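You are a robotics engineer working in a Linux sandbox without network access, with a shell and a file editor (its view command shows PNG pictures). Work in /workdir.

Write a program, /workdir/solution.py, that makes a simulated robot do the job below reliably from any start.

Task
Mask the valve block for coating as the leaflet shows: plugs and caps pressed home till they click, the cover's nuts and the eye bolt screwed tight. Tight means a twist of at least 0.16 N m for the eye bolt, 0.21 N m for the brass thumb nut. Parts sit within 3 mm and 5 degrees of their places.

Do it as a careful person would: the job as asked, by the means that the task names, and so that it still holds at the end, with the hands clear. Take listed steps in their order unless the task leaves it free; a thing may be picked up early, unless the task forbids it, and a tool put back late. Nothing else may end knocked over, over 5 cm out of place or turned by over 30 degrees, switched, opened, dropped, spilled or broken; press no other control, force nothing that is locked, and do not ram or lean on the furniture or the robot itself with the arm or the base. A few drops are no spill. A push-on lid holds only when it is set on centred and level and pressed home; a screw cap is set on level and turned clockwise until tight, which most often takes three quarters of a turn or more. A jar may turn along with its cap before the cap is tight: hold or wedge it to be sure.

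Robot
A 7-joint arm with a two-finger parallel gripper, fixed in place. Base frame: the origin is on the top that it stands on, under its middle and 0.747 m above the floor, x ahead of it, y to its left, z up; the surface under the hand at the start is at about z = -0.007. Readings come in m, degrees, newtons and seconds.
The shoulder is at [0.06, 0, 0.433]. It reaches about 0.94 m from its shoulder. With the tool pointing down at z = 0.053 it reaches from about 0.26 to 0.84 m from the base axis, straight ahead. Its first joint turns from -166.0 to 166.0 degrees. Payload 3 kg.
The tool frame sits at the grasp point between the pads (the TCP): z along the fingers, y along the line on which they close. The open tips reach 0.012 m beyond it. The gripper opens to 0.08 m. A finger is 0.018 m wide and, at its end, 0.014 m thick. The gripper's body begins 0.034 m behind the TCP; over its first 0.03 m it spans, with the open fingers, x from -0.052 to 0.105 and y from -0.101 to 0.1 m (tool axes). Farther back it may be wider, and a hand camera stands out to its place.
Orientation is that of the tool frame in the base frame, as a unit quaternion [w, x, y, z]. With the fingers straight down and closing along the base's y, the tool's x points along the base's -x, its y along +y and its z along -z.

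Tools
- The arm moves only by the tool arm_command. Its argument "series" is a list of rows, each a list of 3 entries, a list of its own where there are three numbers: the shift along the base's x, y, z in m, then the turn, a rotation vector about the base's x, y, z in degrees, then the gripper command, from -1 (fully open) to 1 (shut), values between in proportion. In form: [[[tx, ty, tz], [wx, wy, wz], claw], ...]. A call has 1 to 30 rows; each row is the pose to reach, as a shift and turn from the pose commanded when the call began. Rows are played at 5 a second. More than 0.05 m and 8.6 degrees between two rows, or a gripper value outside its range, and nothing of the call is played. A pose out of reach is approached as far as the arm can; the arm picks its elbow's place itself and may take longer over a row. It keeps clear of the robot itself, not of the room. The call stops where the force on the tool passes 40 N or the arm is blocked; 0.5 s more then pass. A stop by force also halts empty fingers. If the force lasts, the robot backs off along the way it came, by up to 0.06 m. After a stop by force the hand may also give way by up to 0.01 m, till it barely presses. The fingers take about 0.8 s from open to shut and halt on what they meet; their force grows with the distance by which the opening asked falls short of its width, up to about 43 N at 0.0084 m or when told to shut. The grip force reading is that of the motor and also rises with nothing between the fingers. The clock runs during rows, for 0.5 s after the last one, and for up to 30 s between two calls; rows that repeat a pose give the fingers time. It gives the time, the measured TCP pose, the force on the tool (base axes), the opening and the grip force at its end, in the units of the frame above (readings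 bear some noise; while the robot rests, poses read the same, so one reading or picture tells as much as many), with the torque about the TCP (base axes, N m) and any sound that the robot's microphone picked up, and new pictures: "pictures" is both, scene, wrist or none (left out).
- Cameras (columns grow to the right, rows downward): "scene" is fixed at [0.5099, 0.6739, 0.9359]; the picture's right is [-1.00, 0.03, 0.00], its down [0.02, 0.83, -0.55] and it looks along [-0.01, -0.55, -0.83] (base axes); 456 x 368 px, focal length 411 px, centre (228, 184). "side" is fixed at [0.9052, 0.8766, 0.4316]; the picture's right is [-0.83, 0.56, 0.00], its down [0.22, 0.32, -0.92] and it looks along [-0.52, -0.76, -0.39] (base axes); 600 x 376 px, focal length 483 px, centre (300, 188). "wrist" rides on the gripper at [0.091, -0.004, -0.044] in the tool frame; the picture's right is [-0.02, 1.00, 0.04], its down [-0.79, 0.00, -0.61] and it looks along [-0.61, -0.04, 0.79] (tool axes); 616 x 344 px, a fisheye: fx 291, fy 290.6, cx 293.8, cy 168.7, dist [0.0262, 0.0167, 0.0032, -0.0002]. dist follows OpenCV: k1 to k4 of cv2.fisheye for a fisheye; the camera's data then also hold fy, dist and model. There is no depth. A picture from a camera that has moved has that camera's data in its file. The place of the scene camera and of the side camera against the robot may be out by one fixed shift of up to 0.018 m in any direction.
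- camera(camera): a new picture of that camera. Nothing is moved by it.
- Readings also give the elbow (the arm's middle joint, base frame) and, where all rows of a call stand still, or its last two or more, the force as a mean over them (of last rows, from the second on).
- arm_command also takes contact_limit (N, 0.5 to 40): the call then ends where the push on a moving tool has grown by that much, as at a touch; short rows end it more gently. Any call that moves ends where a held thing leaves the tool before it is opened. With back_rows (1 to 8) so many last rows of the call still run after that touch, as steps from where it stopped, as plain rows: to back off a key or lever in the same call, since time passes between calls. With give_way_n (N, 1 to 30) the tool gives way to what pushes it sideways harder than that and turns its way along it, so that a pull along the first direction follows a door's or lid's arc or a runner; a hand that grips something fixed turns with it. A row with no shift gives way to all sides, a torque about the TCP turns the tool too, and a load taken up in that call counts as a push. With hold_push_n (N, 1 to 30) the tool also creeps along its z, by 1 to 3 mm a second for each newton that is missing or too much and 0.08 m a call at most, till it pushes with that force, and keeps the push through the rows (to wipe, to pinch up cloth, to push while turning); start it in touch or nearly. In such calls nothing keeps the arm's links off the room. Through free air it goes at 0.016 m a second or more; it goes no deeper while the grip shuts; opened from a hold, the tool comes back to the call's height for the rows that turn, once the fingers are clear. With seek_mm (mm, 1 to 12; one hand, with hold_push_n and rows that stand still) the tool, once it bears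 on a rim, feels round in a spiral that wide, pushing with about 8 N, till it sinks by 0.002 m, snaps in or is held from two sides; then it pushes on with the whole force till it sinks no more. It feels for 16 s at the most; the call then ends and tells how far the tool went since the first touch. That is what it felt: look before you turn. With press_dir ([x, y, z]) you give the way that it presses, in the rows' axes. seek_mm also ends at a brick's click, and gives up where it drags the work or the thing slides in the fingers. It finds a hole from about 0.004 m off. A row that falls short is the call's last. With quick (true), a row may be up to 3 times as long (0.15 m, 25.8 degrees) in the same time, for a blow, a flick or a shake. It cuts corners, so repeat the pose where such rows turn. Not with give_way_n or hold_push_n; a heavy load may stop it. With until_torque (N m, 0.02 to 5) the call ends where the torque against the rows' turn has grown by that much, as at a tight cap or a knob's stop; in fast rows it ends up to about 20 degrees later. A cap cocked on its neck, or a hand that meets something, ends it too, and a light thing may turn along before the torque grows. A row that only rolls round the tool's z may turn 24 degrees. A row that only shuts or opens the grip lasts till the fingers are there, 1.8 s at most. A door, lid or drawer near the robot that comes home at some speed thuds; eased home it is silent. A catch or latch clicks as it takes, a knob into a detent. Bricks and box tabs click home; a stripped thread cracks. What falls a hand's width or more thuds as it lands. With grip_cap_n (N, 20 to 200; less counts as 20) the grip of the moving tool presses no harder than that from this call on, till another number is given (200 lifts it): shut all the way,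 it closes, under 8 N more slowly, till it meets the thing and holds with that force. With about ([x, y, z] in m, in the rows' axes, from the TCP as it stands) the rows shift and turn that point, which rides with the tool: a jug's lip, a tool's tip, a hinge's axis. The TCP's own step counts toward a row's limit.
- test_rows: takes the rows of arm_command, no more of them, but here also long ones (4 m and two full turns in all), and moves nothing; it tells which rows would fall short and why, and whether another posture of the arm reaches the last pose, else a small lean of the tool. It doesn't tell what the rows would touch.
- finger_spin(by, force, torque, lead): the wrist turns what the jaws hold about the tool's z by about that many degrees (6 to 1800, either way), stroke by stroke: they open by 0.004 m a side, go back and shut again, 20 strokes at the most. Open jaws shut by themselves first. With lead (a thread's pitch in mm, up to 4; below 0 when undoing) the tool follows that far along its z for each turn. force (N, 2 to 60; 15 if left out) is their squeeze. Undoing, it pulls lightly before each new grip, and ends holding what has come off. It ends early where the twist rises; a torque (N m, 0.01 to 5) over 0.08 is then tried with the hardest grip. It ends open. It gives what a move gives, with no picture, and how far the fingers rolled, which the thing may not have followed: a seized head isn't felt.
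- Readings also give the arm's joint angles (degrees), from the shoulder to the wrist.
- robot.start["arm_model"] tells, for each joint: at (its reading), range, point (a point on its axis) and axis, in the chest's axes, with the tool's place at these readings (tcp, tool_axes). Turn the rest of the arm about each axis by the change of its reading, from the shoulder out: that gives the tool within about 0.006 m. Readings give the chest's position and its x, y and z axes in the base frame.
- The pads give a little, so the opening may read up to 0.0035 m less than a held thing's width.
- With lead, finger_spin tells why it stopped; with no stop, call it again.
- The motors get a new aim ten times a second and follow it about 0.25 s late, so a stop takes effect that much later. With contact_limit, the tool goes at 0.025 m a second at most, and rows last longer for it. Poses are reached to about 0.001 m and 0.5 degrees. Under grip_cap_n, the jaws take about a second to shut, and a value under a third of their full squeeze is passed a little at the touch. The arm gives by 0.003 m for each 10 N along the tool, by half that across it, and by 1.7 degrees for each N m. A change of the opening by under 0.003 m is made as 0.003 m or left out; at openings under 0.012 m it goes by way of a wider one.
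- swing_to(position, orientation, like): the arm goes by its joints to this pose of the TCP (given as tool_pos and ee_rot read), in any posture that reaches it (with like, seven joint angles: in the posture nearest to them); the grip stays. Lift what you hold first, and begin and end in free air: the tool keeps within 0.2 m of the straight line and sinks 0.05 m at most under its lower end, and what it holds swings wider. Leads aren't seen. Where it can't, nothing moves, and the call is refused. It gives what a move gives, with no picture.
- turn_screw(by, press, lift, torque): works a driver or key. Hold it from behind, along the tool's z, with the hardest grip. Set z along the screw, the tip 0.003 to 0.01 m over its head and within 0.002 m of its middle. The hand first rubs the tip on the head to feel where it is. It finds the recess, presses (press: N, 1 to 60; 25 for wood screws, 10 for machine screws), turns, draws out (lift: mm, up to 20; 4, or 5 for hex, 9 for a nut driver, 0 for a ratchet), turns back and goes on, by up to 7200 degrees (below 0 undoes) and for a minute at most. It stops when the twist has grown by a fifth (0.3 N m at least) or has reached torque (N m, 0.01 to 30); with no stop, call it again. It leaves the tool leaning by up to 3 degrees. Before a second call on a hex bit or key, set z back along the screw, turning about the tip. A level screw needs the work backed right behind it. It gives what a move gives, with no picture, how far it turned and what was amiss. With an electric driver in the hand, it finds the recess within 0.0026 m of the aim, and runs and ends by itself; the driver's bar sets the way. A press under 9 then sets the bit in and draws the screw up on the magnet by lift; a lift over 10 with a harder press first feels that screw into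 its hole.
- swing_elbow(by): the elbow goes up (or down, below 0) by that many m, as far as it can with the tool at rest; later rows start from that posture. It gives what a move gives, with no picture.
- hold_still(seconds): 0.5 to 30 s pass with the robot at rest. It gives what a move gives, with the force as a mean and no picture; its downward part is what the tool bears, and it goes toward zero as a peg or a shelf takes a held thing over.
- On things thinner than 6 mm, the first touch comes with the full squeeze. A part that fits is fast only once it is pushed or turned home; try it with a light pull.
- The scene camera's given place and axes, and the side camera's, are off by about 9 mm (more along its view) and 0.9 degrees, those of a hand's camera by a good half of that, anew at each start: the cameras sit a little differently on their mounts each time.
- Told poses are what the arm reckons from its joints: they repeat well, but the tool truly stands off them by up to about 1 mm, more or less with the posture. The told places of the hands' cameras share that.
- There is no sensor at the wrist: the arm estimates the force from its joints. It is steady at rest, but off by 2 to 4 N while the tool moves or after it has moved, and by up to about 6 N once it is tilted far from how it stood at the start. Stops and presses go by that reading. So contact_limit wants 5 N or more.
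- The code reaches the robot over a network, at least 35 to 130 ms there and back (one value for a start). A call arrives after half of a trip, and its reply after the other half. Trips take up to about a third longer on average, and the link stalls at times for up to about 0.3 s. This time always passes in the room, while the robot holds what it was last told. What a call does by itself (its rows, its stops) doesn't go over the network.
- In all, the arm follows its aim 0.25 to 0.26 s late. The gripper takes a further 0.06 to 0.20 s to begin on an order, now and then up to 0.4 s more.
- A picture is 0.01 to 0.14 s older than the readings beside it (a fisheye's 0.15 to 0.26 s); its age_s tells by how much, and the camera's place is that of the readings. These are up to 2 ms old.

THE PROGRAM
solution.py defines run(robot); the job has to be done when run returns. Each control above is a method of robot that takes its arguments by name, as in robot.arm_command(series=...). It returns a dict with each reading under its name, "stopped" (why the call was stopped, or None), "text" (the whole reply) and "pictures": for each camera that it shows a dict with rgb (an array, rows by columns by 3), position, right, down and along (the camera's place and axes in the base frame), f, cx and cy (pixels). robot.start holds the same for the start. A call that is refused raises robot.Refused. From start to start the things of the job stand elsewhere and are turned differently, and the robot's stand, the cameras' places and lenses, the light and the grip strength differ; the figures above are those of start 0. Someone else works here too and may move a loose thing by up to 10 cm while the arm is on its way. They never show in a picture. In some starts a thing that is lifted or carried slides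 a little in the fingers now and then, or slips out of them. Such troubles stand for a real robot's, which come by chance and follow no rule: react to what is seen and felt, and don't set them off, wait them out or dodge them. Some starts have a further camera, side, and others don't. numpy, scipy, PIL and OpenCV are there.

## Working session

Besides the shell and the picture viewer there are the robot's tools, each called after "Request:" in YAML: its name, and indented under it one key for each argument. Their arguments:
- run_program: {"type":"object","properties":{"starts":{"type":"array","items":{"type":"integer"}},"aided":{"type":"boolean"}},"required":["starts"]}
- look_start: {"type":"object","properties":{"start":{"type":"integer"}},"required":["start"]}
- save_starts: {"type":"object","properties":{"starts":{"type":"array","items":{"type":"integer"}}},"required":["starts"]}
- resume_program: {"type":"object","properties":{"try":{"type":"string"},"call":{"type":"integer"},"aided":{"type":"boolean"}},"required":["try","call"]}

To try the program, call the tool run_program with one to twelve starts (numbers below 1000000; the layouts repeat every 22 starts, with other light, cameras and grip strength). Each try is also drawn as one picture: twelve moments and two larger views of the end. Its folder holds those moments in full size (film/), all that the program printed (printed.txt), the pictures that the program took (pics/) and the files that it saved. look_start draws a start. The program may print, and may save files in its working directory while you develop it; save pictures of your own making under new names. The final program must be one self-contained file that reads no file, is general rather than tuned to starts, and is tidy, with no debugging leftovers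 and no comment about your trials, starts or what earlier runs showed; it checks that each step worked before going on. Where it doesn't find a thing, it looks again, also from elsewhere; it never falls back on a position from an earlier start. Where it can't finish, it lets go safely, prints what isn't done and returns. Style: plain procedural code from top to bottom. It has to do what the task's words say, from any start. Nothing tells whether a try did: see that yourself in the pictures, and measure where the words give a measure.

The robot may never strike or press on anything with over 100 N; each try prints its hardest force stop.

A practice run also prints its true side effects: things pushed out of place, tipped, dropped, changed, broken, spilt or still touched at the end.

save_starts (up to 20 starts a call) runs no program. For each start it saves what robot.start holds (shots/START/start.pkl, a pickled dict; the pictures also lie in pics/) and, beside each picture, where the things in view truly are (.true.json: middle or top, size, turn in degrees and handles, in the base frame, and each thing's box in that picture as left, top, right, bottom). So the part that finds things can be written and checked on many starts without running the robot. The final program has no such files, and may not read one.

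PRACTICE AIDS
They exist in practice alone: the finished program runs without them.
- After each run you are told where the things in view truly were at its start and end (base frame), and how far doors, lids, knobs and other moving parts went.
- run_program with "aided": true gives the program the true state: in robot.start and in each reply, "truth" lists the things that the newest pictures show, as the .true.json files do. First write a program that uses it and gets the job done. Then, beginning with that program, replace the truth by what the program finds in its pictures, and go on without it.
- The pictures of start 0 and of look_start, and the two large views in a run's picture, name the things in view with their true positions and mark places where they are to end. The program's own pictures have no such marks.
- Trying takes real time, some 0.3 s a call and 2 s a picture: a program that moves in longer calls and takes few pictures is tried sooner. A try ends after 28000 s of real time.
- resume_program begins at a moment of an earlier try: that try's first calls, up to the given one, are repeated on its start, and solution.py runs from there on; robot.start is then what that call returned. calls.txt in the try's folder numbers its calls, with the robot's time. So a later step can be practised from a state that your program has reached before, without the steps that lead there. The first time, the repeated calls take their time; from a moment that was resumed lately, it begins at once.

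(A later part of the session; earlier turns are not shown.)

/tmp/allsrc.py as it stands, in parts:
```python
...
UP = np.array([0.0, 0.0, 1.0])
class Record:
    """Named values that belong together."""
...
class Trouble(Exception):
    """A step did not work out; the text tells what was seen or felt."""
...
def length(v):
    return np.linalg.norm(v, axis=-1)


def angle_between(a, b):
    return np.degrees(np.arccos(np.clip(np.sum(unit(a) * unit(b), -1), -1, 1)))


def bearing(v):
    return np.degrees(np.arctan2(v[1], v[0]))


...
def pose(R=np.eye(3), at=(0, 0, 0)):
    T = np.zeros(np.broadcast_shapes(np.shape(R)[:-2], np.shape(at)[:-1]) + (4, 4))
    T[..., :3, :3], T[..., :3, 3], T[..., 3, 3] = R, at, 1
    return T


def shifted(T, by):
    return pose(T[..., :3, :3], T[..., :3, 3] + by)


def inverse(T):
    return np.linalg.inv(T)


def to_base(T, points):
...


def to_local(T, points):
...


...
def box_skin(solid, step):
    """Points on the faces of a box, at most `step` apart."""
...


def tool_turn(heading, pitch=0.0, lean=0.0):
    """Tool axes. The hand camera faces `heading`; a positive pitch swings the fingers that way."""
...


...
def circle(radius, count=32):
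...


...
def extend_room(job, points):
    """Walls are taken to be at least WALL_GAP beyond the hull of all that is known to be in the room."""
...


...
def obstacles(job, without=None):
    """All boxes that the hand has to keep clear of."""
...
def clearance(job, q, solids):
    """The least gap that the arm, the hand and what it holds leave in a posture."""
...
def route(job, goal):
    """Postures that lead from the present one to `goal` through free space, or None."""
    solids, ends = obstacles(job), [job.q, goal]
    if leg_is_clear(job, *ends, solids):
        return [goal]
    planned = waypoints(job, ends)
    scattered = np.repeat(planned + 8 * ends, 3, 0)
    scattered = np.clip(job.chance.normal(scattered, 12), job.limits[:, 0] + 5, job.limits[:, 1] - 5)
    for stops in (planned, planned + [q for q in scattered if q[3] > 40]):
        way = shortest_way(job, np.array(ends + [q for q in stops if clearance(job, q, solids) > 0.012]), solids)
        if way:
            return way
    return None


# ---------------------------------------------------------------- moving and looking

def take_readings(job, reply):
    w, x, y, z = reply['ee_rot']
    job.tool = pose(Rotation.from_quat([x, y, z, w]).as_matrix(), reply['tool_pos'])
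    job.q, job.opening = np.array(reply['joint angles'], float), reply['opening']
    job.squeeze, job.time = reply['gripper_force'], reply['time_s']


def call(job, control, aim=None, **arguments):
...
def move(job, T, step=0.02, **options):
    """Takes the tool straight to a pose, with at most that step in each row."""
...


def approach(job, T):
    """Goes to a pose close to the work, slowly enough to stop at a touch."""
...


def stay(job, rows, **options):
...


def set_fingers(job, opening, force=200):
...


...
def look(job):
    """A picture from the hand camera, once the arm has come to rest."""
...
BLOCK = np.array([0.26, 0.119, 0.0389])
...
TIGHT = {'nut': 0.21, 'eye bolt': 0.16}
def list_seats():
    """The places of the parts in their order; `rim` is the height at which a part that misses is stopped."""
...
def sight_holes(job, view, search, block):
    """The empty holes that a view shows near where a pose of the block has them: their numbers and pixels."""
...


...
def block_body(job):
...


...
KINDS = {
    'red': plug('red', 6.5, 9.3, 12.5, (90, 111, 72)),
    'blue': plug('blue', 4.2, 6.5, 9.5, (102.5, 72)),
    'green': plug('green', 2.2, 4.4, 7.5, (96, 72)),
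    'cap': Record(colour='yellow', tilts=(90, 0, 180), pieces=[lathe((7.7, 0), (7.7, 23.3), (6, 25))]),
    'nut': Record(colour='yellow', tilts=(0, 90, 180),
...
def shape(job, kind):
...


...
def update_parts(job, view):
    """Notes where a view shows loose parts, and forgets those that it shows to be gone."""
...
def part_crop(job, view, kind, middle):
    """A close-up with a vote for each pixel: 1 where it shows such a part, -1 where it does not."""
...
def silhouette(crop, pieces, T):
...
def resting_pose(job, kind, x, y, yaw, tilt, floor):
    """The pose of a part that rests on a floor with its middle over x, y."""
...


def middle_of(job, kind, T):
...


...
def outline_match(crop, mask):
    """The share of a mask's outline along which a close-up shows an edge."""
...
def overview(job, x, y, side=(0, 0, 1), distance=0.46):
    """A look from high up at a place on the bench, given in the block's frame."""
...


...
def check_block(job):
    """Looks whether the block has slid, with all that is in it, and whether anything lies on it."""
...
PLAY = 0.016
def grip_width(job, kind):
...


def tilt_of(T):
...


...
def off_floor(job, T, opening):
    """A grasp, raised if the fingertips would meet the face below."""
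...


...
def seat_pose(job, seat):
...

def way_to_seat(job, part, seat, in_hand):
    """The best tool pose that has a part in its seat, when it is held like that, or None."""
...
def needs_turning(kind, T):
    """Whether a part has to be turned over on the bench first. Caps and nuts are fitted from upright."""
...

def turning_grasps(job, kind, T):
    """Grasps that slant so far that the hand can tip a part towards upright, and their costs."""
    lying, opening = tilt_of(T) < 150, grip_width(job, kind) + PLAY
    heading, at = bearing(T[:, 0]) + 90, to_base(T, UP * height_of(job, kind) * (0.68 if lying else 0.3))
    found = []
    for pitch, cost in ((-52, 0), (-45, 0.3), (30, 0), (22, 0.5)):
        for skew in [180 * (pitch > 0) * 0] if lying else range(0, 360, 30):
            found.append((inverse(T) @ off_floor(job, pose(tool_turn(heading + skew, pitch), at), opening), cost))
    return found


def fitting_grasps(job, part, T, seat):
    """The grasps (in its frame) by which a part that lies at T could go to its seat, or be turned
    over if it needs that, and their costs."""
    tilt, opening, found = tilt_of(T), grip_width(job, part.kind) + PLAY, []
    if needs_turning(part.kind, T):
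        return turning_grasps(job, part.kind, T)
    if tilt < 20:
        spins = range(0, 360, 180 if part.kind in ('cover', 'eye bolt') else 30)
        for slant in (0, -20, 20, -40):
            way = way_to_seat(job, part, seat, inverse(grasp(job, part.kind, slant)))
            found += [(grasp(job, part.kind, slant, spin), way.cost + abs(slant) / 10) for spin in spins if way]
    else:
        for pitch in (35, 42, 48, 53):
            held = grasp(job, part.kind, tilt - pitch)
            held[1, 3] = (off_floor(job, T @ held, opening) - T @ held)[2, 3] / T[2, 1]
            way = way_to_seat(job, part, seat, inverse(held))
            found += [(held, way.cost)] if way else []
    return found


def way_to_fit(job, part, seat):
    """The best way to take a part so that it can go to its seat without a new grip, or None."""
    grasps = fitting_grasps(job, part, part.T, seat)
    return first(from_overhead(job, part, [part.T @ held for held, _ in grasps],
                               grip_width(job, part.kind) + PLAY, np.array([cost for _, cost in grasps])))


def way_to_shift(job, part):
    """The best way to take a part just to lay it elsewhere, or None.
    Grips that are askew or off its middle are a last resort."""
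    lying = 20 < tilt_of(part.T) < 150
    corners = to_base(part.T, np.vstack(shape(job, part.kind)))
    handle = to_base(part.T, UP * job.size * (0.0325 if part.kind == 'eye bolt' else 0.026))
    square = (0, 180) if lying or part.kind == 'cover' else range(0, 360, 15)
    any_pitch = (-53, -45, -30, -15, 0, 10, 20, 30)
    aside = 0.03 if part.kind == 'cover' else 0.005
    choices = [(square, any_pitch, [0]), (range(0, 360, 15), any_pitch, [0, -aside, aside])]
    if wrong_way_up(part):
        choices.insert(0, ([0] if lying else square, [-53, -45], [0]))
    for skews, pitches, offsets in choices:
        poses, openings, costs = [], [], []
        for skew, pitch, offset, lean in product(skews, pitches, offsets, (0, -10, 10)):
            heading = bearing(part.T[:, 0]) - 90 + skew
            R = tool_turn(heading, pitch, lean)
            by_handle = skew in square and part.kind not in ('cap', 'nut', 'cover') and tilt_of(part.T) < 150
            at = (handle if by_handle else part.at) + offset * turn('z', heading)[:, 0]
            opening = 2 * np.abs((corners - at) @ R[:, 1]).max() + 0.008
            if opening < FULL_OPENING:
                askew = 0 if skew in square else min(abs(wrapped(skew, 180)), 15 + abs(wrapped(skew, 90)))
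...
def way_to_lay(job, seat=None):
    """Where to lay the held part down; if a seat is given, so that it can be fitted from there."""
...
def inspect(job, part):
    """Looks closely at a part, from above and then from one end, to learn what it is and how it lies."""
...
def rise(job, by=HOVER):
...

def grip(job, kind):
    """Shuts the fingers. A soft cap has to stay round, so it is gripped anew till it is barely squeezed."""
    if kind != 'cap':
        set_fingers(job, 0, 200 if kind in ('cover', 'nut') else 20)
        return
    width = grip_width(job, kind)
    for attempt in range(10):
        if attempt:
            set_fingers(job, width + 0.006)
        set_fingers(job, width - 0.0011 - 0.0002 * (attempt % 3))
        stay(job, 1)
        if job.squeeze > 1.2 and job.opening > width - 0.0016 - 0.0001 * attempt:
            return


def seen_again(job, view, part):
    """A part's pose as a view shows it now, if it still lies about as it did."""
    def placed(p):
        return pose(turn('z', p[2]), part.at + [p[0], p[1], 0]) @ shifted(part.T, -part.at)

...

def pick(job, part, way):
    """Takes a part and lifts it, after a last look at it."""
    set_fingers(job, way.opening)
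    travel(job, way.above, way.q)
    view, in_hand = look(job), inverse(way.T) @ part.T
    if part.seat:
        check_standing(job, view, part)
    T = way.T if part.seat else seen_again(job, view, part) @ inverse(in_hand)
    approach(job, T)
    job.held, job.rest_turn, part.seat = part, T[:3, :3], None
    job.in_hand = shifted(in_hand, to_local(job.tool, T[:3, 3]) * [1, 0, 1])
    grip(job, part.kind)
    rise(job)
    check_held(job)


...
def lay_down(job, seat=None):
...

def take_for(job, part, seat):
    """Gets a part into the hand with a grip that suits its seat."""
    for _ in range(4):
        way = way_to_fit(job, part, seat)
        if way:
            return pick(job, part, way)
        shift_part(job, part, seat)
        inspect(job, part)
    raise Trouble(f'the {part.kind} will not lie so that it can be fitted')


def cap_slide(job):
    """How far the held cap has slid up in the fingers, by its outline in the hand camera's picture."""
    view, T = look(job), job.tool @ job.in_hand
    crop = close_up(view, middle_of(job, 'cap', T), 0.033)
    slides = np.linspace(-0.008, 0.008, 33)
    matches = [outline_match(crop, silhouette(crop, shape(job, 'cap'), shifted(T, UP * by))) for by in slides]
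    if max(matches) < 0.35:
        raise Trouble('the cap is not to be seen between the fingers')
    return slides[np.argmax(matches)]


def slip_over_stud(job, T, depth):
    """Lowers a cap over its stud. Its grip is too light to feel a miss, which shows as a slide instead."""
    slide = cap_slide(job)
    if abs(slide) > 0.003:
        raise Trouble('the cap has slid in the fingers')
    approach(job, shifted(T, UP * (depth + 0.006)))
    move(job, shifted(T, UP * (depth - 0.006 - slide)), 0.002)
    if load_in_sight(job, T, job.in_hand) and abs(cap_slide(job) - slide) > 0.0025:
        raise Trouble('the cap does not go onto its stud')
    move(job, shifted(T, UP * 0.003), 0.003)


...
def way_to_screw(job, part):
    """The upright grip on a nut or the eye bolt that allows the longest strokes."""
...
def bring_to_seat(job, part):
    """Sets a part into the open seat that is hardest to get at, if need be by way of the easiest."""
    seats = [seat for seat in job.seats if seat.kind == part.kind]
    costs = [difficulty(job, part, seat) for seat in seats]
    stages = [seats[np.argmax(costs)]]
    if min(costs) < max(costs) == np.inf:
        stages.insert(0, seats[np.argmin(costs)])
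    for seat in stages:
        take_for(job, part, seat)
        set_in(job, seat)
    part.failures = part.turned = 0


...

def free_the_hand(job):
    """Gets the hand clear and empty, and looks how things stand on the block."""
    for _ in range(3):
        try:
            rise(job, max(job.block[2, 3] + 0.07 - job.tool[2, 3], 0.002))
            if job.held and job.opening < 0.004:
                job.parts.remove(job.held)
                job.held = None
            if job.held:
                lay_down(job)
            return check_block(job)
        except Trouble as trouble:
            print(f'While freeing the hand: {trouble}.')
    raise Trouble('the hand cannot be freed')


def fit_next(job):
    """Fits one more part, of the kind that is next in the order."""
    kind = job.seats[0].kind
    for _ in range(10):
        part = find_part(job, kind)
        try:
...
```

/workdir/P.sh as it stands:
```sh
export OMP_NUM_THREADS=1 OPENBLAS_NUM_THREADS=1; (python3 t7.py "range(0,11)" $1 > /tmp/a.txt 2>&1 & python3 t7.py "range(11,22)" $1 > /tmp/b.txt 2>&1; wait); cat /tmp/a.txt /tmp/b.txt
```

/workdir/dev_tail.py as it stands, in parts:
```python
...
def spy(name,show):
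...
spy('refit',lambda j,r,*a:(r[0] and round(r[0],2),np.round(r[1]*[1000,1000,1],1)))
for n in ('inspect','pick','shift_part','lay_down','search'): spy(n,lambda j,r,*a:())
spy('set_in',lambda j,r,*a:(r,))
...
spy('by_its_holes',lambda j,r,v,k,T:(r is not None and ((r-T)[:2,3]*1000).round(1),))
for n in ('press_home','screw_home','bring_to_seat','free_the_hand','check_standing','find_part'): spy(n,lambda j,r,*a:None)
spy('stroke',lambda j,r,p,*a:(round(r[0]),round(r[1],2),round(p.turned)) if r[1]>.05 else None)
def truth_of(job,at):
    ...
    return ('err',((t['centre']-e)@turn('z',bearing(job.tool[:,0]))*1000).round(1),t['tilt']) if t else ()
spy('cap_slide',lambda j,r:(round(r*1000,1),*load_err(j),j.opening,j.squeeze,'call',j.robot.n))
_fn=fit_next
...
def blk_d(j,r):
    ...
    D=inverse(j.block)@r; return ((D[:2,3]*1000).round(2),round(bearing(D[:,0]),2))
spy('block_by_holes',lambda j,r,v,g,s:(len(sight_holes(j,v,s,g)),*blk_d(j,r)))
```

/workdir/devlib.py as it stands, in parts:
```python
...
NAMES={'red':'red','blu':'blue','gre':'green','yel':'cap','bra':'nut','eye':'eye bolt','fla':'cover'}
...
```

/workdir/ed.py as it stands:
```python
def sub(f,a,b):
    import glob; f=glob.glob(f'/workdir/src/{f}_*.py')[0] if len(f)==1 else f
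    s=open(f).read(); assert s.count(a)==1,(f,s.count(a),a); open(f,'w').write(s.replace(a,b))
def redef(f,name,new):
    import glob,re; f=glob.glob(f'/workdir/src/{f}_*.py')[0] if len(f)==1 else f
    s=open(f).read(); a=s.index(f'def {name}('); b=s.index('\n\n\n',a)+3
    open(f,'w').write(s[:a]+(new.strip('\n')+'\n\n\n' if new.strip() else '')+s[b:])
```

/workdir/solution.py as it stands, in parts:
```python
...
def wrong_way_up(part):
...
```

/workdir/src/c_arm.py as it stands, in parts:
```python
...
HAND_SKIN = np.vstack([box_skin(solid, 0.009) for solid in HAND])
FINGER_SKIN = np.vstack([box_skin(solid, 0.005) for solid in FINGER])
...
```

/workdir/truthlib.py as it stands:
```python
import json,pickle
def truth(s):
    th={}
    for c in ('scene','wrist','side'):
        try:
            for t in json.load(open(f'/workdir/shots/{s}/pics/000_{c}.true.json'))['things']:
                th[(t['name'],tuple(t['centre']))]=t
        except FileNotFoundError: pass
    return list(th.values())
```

```bash
cd /workdir && cat > e_.py <<'EOF'
from ed import *
redef('k','turning_grasps','''
def opening_for(job, kind, T):
    return grip_width(job, kind) + PLAY + 0.01 * (tilt_of(T) > 150)


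def turning_grasps(job, kind, T):
    """Grasps that slant so far that the hand can tip a part towards upright, and their costs."""
    lying, found = tilt_of(T) < 150, []
    at = to_base(T, UP * (0.0175 if lying else 0.008))
    for pitch, cost in ((-52, 0), (-45, 0.3), (30, 0), (23, 0.5)):
        for heading in [90 * np.sign(pitch)] if lying else range(0, 360, 30):
            tool = pose(tool_turn(bearing(T[:, 0]) + heading, pitch), at)
            found.append((inverse(T) @ off_floor(job, tool, opening_for(job, kind, T)), cost))
    return found
''')
sub('k','''    tilt, opening, found = tilt_of(T), grip_width(job, part.kind) + PLAY, []''','''    tilt, opening, found = tilt_of(T), opening_for(job, part.kind, T), []''')
sub('k','''    """The best way to take a part so that it can go to its seat without a new grip, or None."""''','''    """The best way to take a part by one of its fitting grasps, or None."""''')
sub('k','''                               grip_width(job, part.kind) + PLAY, np.array([cost for _, cost in grasps])))''','''                               opening_for(job, part.kind, part.T), np.array([cost for _, cost in grasps])))''')
sub('k','''    """The best way to take a part just to lay it elsewhere, or None.
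    Grips that are askew or off its middle are a last resort."""''','''    """The best way to take a part just to lay it elsewhere. Grips askew or off its middle are a last resort."""''')
sub('k','''    choices = [(square, any_pitch, [0]), (range(0, 360, 15), any_pitch, [0, -aside, aside])]
    if wrong_way_up(part):
        choices.insert(0, ([0] if lying else square, [-53, -45], [0]))
    for skews, pitches, offsets in choices:
''','''    for skews, offsets in ((square, [0]), (range(0, 360, 15), [0, -aside, aside])):
''')
sub('k','    any_pitch = (','    pitches = (')
sub('k','''            return way
    return None


def free_spots''','''            return way
    raise Trouble(f'the hand cannot get at the {part.kind}')


def righted(job):
    """The tool's turn that has the held part as nearly upright as the bench allows."""
    turns = tool_turn(0, np.arange(-60, 45))
    load = np.vstack([to_base(job.in_hand, np.vstack(shape(job, job.held.kind))), FINGER_SKIN])
    turns = turns[(turns[:, 2] @ HAND_SKIN.T).min(1) > (turns[:, 2] @ load.T).min(1) + 0.005]
    return turns[np.argmax(turns[:, 2] @ job.in_hand[:3, 2])]


def free_spots''')
redef('m','grip','''
def grip(job, kind):
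    if kind == 'cap':
        set_fingers(job, grip_width(job, kind) - 0.0035, 20)
    else:
        set_fingers(job, 0, 200 if kind in ('cover', 'nut') else 20)


def grip_lightly(job):
    """A soft cap goes onto its stud only while it is round, so it is gripped anew till it is barely squeezed."""
    width = grip_width(job, 'cap')
    for attempt in range(10):
        if attempt:
            set_fingers(job, width + 0.006)
        set_fingers(job, width - 0.0012 - 0.0002 * (attempt % 3))
        stay(job, 1)
        if job.squeeze > 1.5 and job.opening > width - 0.0017 - 0.0001 * attempt:
            return
''')
sub('m','def pick(job, part, way):','def pick(job, part, way, lightly=False):')
sub('m','''    grip(job, part.kind)
    rise(job)''','''    if lightly:
        grip_lightly(job)
    else:
        grip(job, part.kind)
    rise(job)''')
redef('m','shift_part','')
redef('m','take_for','''
def take_for(job, part, seat):
    """Gets a part into the hand with a grip that suits its seat. On the way it may have to be
    turned over, or laid where the hand can take it so."""
    for _ in range(6):
        way = way_to_fit(job, part, seat)
        if way and not needs_turning(part.kind, part.T):
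            return pick(job, part, way, lightly=part.kind == 'cap')
        pick(job, part, way or way_to_shift(job, part))
        if way:
            job.rest_turn = righted(job)
        lay_down(job, seat)
        inspect(job, part)
    raise Trouble(f'the {part.kind} will not lie so that it can be fitted')
''')
redef('m','cap_slide','''
def cap_slide(job):
    """How far the held cap has slid up in the fingers, by its outline in the hand camera's picture."""
    T, slides = job.tool @ job.in_hand, np.arange(-0.006, 0.0145, 0.0005)
    crop = part_crop(job, look(job), 'cap', middle_of(job, 'cap', T))
    masks = [silhouette(crop, shape(job, 'cap'), shifted(T, UP * by)) > 0 for by in slides]
    best = np.argmax([outline_match(crop, mask) + crop.votes[mask].sum() / mask.sum() for mask in masks])
    if crop.votes[masks[best]].sum() <= 0:
        raise Trouble('the cap is not to be seen between the fingers')
    return slides[best]
''')
redef('m','slip_over_stud','''
def slip_over_stud(job, T, depth):
    """Lowers a cap over its stud. Its grip is too light to feel a miss, which shows as a slide instead."""
    slide = cap_slide(job)
    approach(job, shifted(T, UP * (depth + 0.004 - slide)))
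    move(job, shifted(T, UP * (depth - 0.009 - slide)), 0.002)
    if cap_slide(job) - slide > max(0.6 * (T[2, 3] + depth - slide - job.tool[2, 3]), 0.002):
        raise Trouble('the cap does not go onto its stud')
    move(job, shifted(T, UP * 0.003), 0.003)
''')
sub('o','''    stages = [seats[np.argmax(costs)]]
    if min(costs) < max(costs) == np.inf:
        stages.insert(0, seats[np.argmin(costs)])
''','''    stages = [seats[np.argmax(costs)]]
    if min(costs) < max(costs) == np.inf:
        stages = [seats[np.argmin(costs)]] + (stages if tilt_of(part.T) > 20 else [])
''')
redef('o','free_the_hand','''
def free_the_hand(job):
    """Gets the hand clear and empty, looks where a part may have fallen, and how things stand on the block."""
    carried, (x, y, _) = job.held, to_local(job.block, job.tool[:3, 3])
    for _ in range(3):
        try:
            rise(job, max(job.block[2, 3] + 0.07 - job.tool[2, 3], 0.002))
            if job.held and job.opening < 0.004:
                job.parts.remove(job.held)
                job.held = None
            if job.held:
                lay_down(job)
            if carried:
                update_parts(job, overview(job, x, y, UP, 0.3))
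            return check_block(job)
        except Trouble as trouble:
            print(f'While freeing the hand: {trouble}.')
            job.failed_postures.append(job.q)
            carried = None
    raise Trouble('the hand cannot be freed')
''')
sub('dev_tail.py',"'inspect','pick','shift_part','lay_down','search'","'search',")
s=open('dev_tail.py').read().split('\n'); s=[l for l in s if not l.startswith(("spy('stroke'","spy('block_by_holes'"))]
s+=["spy('block_by_holes',lambda j,r,v,g,s:(len(sight_holes(j,v,s,g)[0]),*blk_d(j,r)))","for n in ('inspect','pick','lay_down'): spy(n,lambda j,r,*a:None)",
"spy('wind',lambda j,r,p,w,a:(round(p.turned),'sweep',round(w.sweep),'stop') if r else None)","spy('bears_twist',lambda j,r,p,w:(round(p.turned),r))",
"spy('way_to_shift',lambda j,r,*a:())","spy('righted',lambda j,r:(round(angle_between(r@j.in_hand[:3,2],UP)),round(np.degrees(np.arcsin(-r[2,0])))))",""]
open('dev_tail.py','w').write('\n'.join(s))
EOF
python3 e_.py; cat > t7.py <<'EOF'
# offline planning test
from devlib import *
B=pickle.load(open('blocks.pkl','rb'))
LIM=np.array([[-164,164],[-99,99],[-164,164],[6,174],[-164,164],[-33,179],[-209,119.]])
def mkjob(s,seed=0):
    rng=np.random.default_rng(seed*100+s)
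    j=Record(**vars(B[s])); j.bench=j.block[2,3]-j.size*BLOCK[2]; j.limits=LIM; j.held=None; j.chance=rng; j.opening=.03; j.parts=[]; j.failed_postures=[]; j.seats=list_seats()
    j.middle=to_base(j.block,(0,-.08,0)); j.q=np.array([bearing(j.middle),5,0,142,0,33,0.])
    for t in truth(s):
        k=NAMES.get(t['name'][:3])
        if k:
            T=resting_pose(j,k,*t['centre'][:2],t['yaw'] if k=='cover' and seed==0 else rng.uniform(0,360),KINDS[k].tilts[0],j.bench)
            j.parts.append(Record(kind=k,at=middle_of(j,k,T),T=T,seat=None))
    j.room=ConvexHull([(-0.08, 0), (-0.08, 0.09), (0.06, 0), (0.06, 0.09)])
    extend_room(j, to_base(j.block, circle(1) * [0.22, 0.2, 0] + [0, -0.08, 0]))
    known=np.vstack([p.at for p in j.parts]+[box_skin(block_body(j),1)]); j.worktop=ConvexHull(known[:,:2]); extend_room(j,known)
    return j
def go(j,w):
    r=route(j,w.q); S=obstacles(j); c=[round(1000*clearance(j,q,S)) for q in (j.q,w.q)]; j.q=w.q; return "" if r else f"!ROUTE{c}"
def plan(j):
    out=[]
    for seat in j.seats:
        ps=[p for p in j.parts if p.kind==seat.kind and not p.seat]
        if not ps: out.append('-'); continue
        p=ps[0]; o=seat.kind[:2]
        if not fitting_grasps(j,p,p.T,seat): o+='!SEAT'
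        for k in range(4):
            w=way_to_fit(j,p,seat)
            if (w and not needs_turning(p.kind,p.T)) or 'SEAT' in o: break
            turning=bool(w)
            try: w=w or way_to_shift(j,p)
            except Trouble: o+=f'!SHIFT{p.at.round(2)}'; break
            j.opening=w.opening; o+=go(j,w)
            sk=abs(w.T[:3,1]@p.T[:3,1 if p.kind=='cover' else 2])
            o+='T' if turning else 's' if sk<.2 else f'R{np.degrees(np.arcsin(min(sk,1))):.0f}'
            j.held=p; j.in_hand=inverse(w.T)@p.T; j.rest_turn=righted(j) if turning else w.T[:3,:3]; j.opening-=.008
            try: w=way_to_lay(j,seat)
            except Trouble: o+='!LAY'; w=None; break
            o+=go(j,w); p.T=w.T@j.in_hand; a=middle_of(j,p.kind,p.T)
            if turning and tilt_of(p.T)>8: o+=str(round(tilt_of(p.T)))
            p.T=resting_pose(j,p.kind,a[0],a[1],bearing(p.T[:,0]),0 if tilt_of(p.T)<20 else KINDS[p.kind].tilts[0],j.bench); p.at=middle_of(j,p.kind,p.T); j.held=None; w=None
        if w:
            j.opening=w.opening; o+=go(j,w); j.held=p; j.in_hand=inverse(w.T)@p.T; j.opening=grip_width(j,p.kind)
            w=way_to_seat(j,p,seat,j.in_hand)
            o+=go(j,w) if w else '!PLACE'
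        else: o+='!'
        j.held=None; p.seat=seat; p.T=w.T@j.in_hand if w else seat_pose(j,seat)
        if p.kind in TIGHT:
            try: o+=str(round(way_to_screw(j,p).sweep))
            except Trouble: o+='!SCREW'
        out.append(o)
    return ' '.join(out)
if __name__=='__main__':
  for s in eval(sys.argv[1]):
    j=mkjob(s,int(sys.argv[2])); t0=time.time()
    print(s,f'r{length(j.block[:2,3]):.2f}',plan(j),round(time.time()-t0),flush=True)
EOF
bash P.sh 1
```

```text
0 r0.57 res re blR15 bls bls gr grs caT8 casT8 caR90T12 caT8 co nu298 nu298 eys130 35
1 r0.45 res res bls bls bls grs grs casT8 caT14 caT14 caR90T8 co nu298 nu135 eys130 30
2 r0.49 reR90 res blR63 bls bls gr grs caT8 caT8 caT8 casT8 co nu298 nu!SHIFT[ 0.66 -0.51  0.  ]!298 eys!SCREW 32
3 r0.37 res reR15 blssss! bls blR58 grs grs caT14 caR90T8 casT8 ca!SHIFT[ 0.16 -0.08 -0.  ]! co nu298 nus298 ey!SCREW 36
4 r0.38 re re bl bls blR78 grs grR15 casT8 caT14 caT12 ca!SHIFT[0.16 0.22 0.  ]! co nu298 nu120 ey!SCREW 24
5 r0.42 re re bl bls bls grs grs casT8 casT8 casT8 caT8 co nu298 nu298 eys125 26
6 r0.50 res res bls bl bls grs grs casT8 caT8 caT14 caT8 co nu298 nu298 eys!SCREW 23
7 r0.54 res res bls bls bls grs gr caT12 caT14 casT12 casT14 co nu298 nu298 eys!SCREW 24
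8 r0.47 res res blR78 bls bls grs grs casT8 casT8 caR80T8 casT8 co nu298 nu298 eys!SCREW 31
9 r0.44 re res bls bls bl grs grs casT8 caR80T8 casT8 caT8 co nu298 nu298 eys125 31
10 r0.54 res res bls bls bls grs grs casT8 caT8 caT14 caT8 co nu298 nus298 eys!SCREW 29
11 r0.49 re re bls bls bls grR74 grs casT8 casT8 caR30T8 casT8 co nu298 nu298 eys!SCREW 31
12 r0.56 res res bls bl bls grs grs caT8 caR90T8 casT8 casT8 coR15 nu298 nu298 eys!SCREW 32
13 r0.49 re re bls bls bl grs grs caT14 caT12 caT8 caT12 co nu298 nu298 eys!SCREW 24
14 r0.54 res re bl blR46 bls grs grs caT14 casT8 caT8 caR90T8 co nu298 nu298 eys130 25
15 r0.47 re reR15 bls bls bls grs gr casT8 casT8 caR90T8 casT8 co nu298 nu298 eys130 28
16 r0.36 re res bls bls bls grR84 grs caT8 caT12 caT8 caT14 co!SEAT! nu!SEAT!!SCREW nu!SCREW ey!SCREW 29
17 r0.50 res res bls bls bls grs grR16 caT8 casT8 casT8 caR90T8 co nu298 nu298 eys130 27
18 r0.47 re re bls bl bls grs grs casT8 caT14 casT8 caT14 co nu298 nu298 ey!SCREW 20
19 r0.43 res reR15 bls bls bl grs grR84 casT8 casT8 casT8 caT8 co nu298 nu298 ey130 32
20 r0.56 reR90 res bl bls bls grs grs casT8 caR90T8 caT8 caR90T8 co nu298 nus298 eyR15!SCREW 38
21 r0.50 res re bls bl bl gr grR30 caR90T8 caR90T8 casT8 caT8 co!ROUTE[28, 9]!ROUTE[9, 16] nu298 nu298 ey!SCREW 31
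```

```bash
cd /workdir && wc -l src/*.py && ls
```

```text
  124 src/a_head.py
  107 src/b_pictures.py
  115 src/c_arm.py
  150 src/d_space.py
  113 src/e_moves.py
  138 src/f_block.py
   94 src/g_around.py
  164 src/h_parts.py
  140 src/i_fit.py
  144 src/j_survey.py
  178 src/k_grasp.py
  111 src/l_find.py
  151 src/m_handle.py
  153 src/n_fasten.py
   78 src/o_main.py
 1960 total
G.sh
L.sh
P.sh
Q.sh
S.sh
ST.py
V.py
blocks.pkl
build.sh
dev0.py
dev_tail.py
devlib.py
e_.py
ed.py
m1.py
m2.py
m3.py
m4.py
m5.py
m6.py
m7.py
m8.py
m9.py
pics
runs
sheet.py
shots
solution.py
src
start0
t1.py
t10.py
t11.py
t12.py
t13.py
t14.py
t15.py
t2.py
t3.py
t4.py
t5.py
t6.py
t7.py
t8.py
t9.py
truthlib.py
v
```

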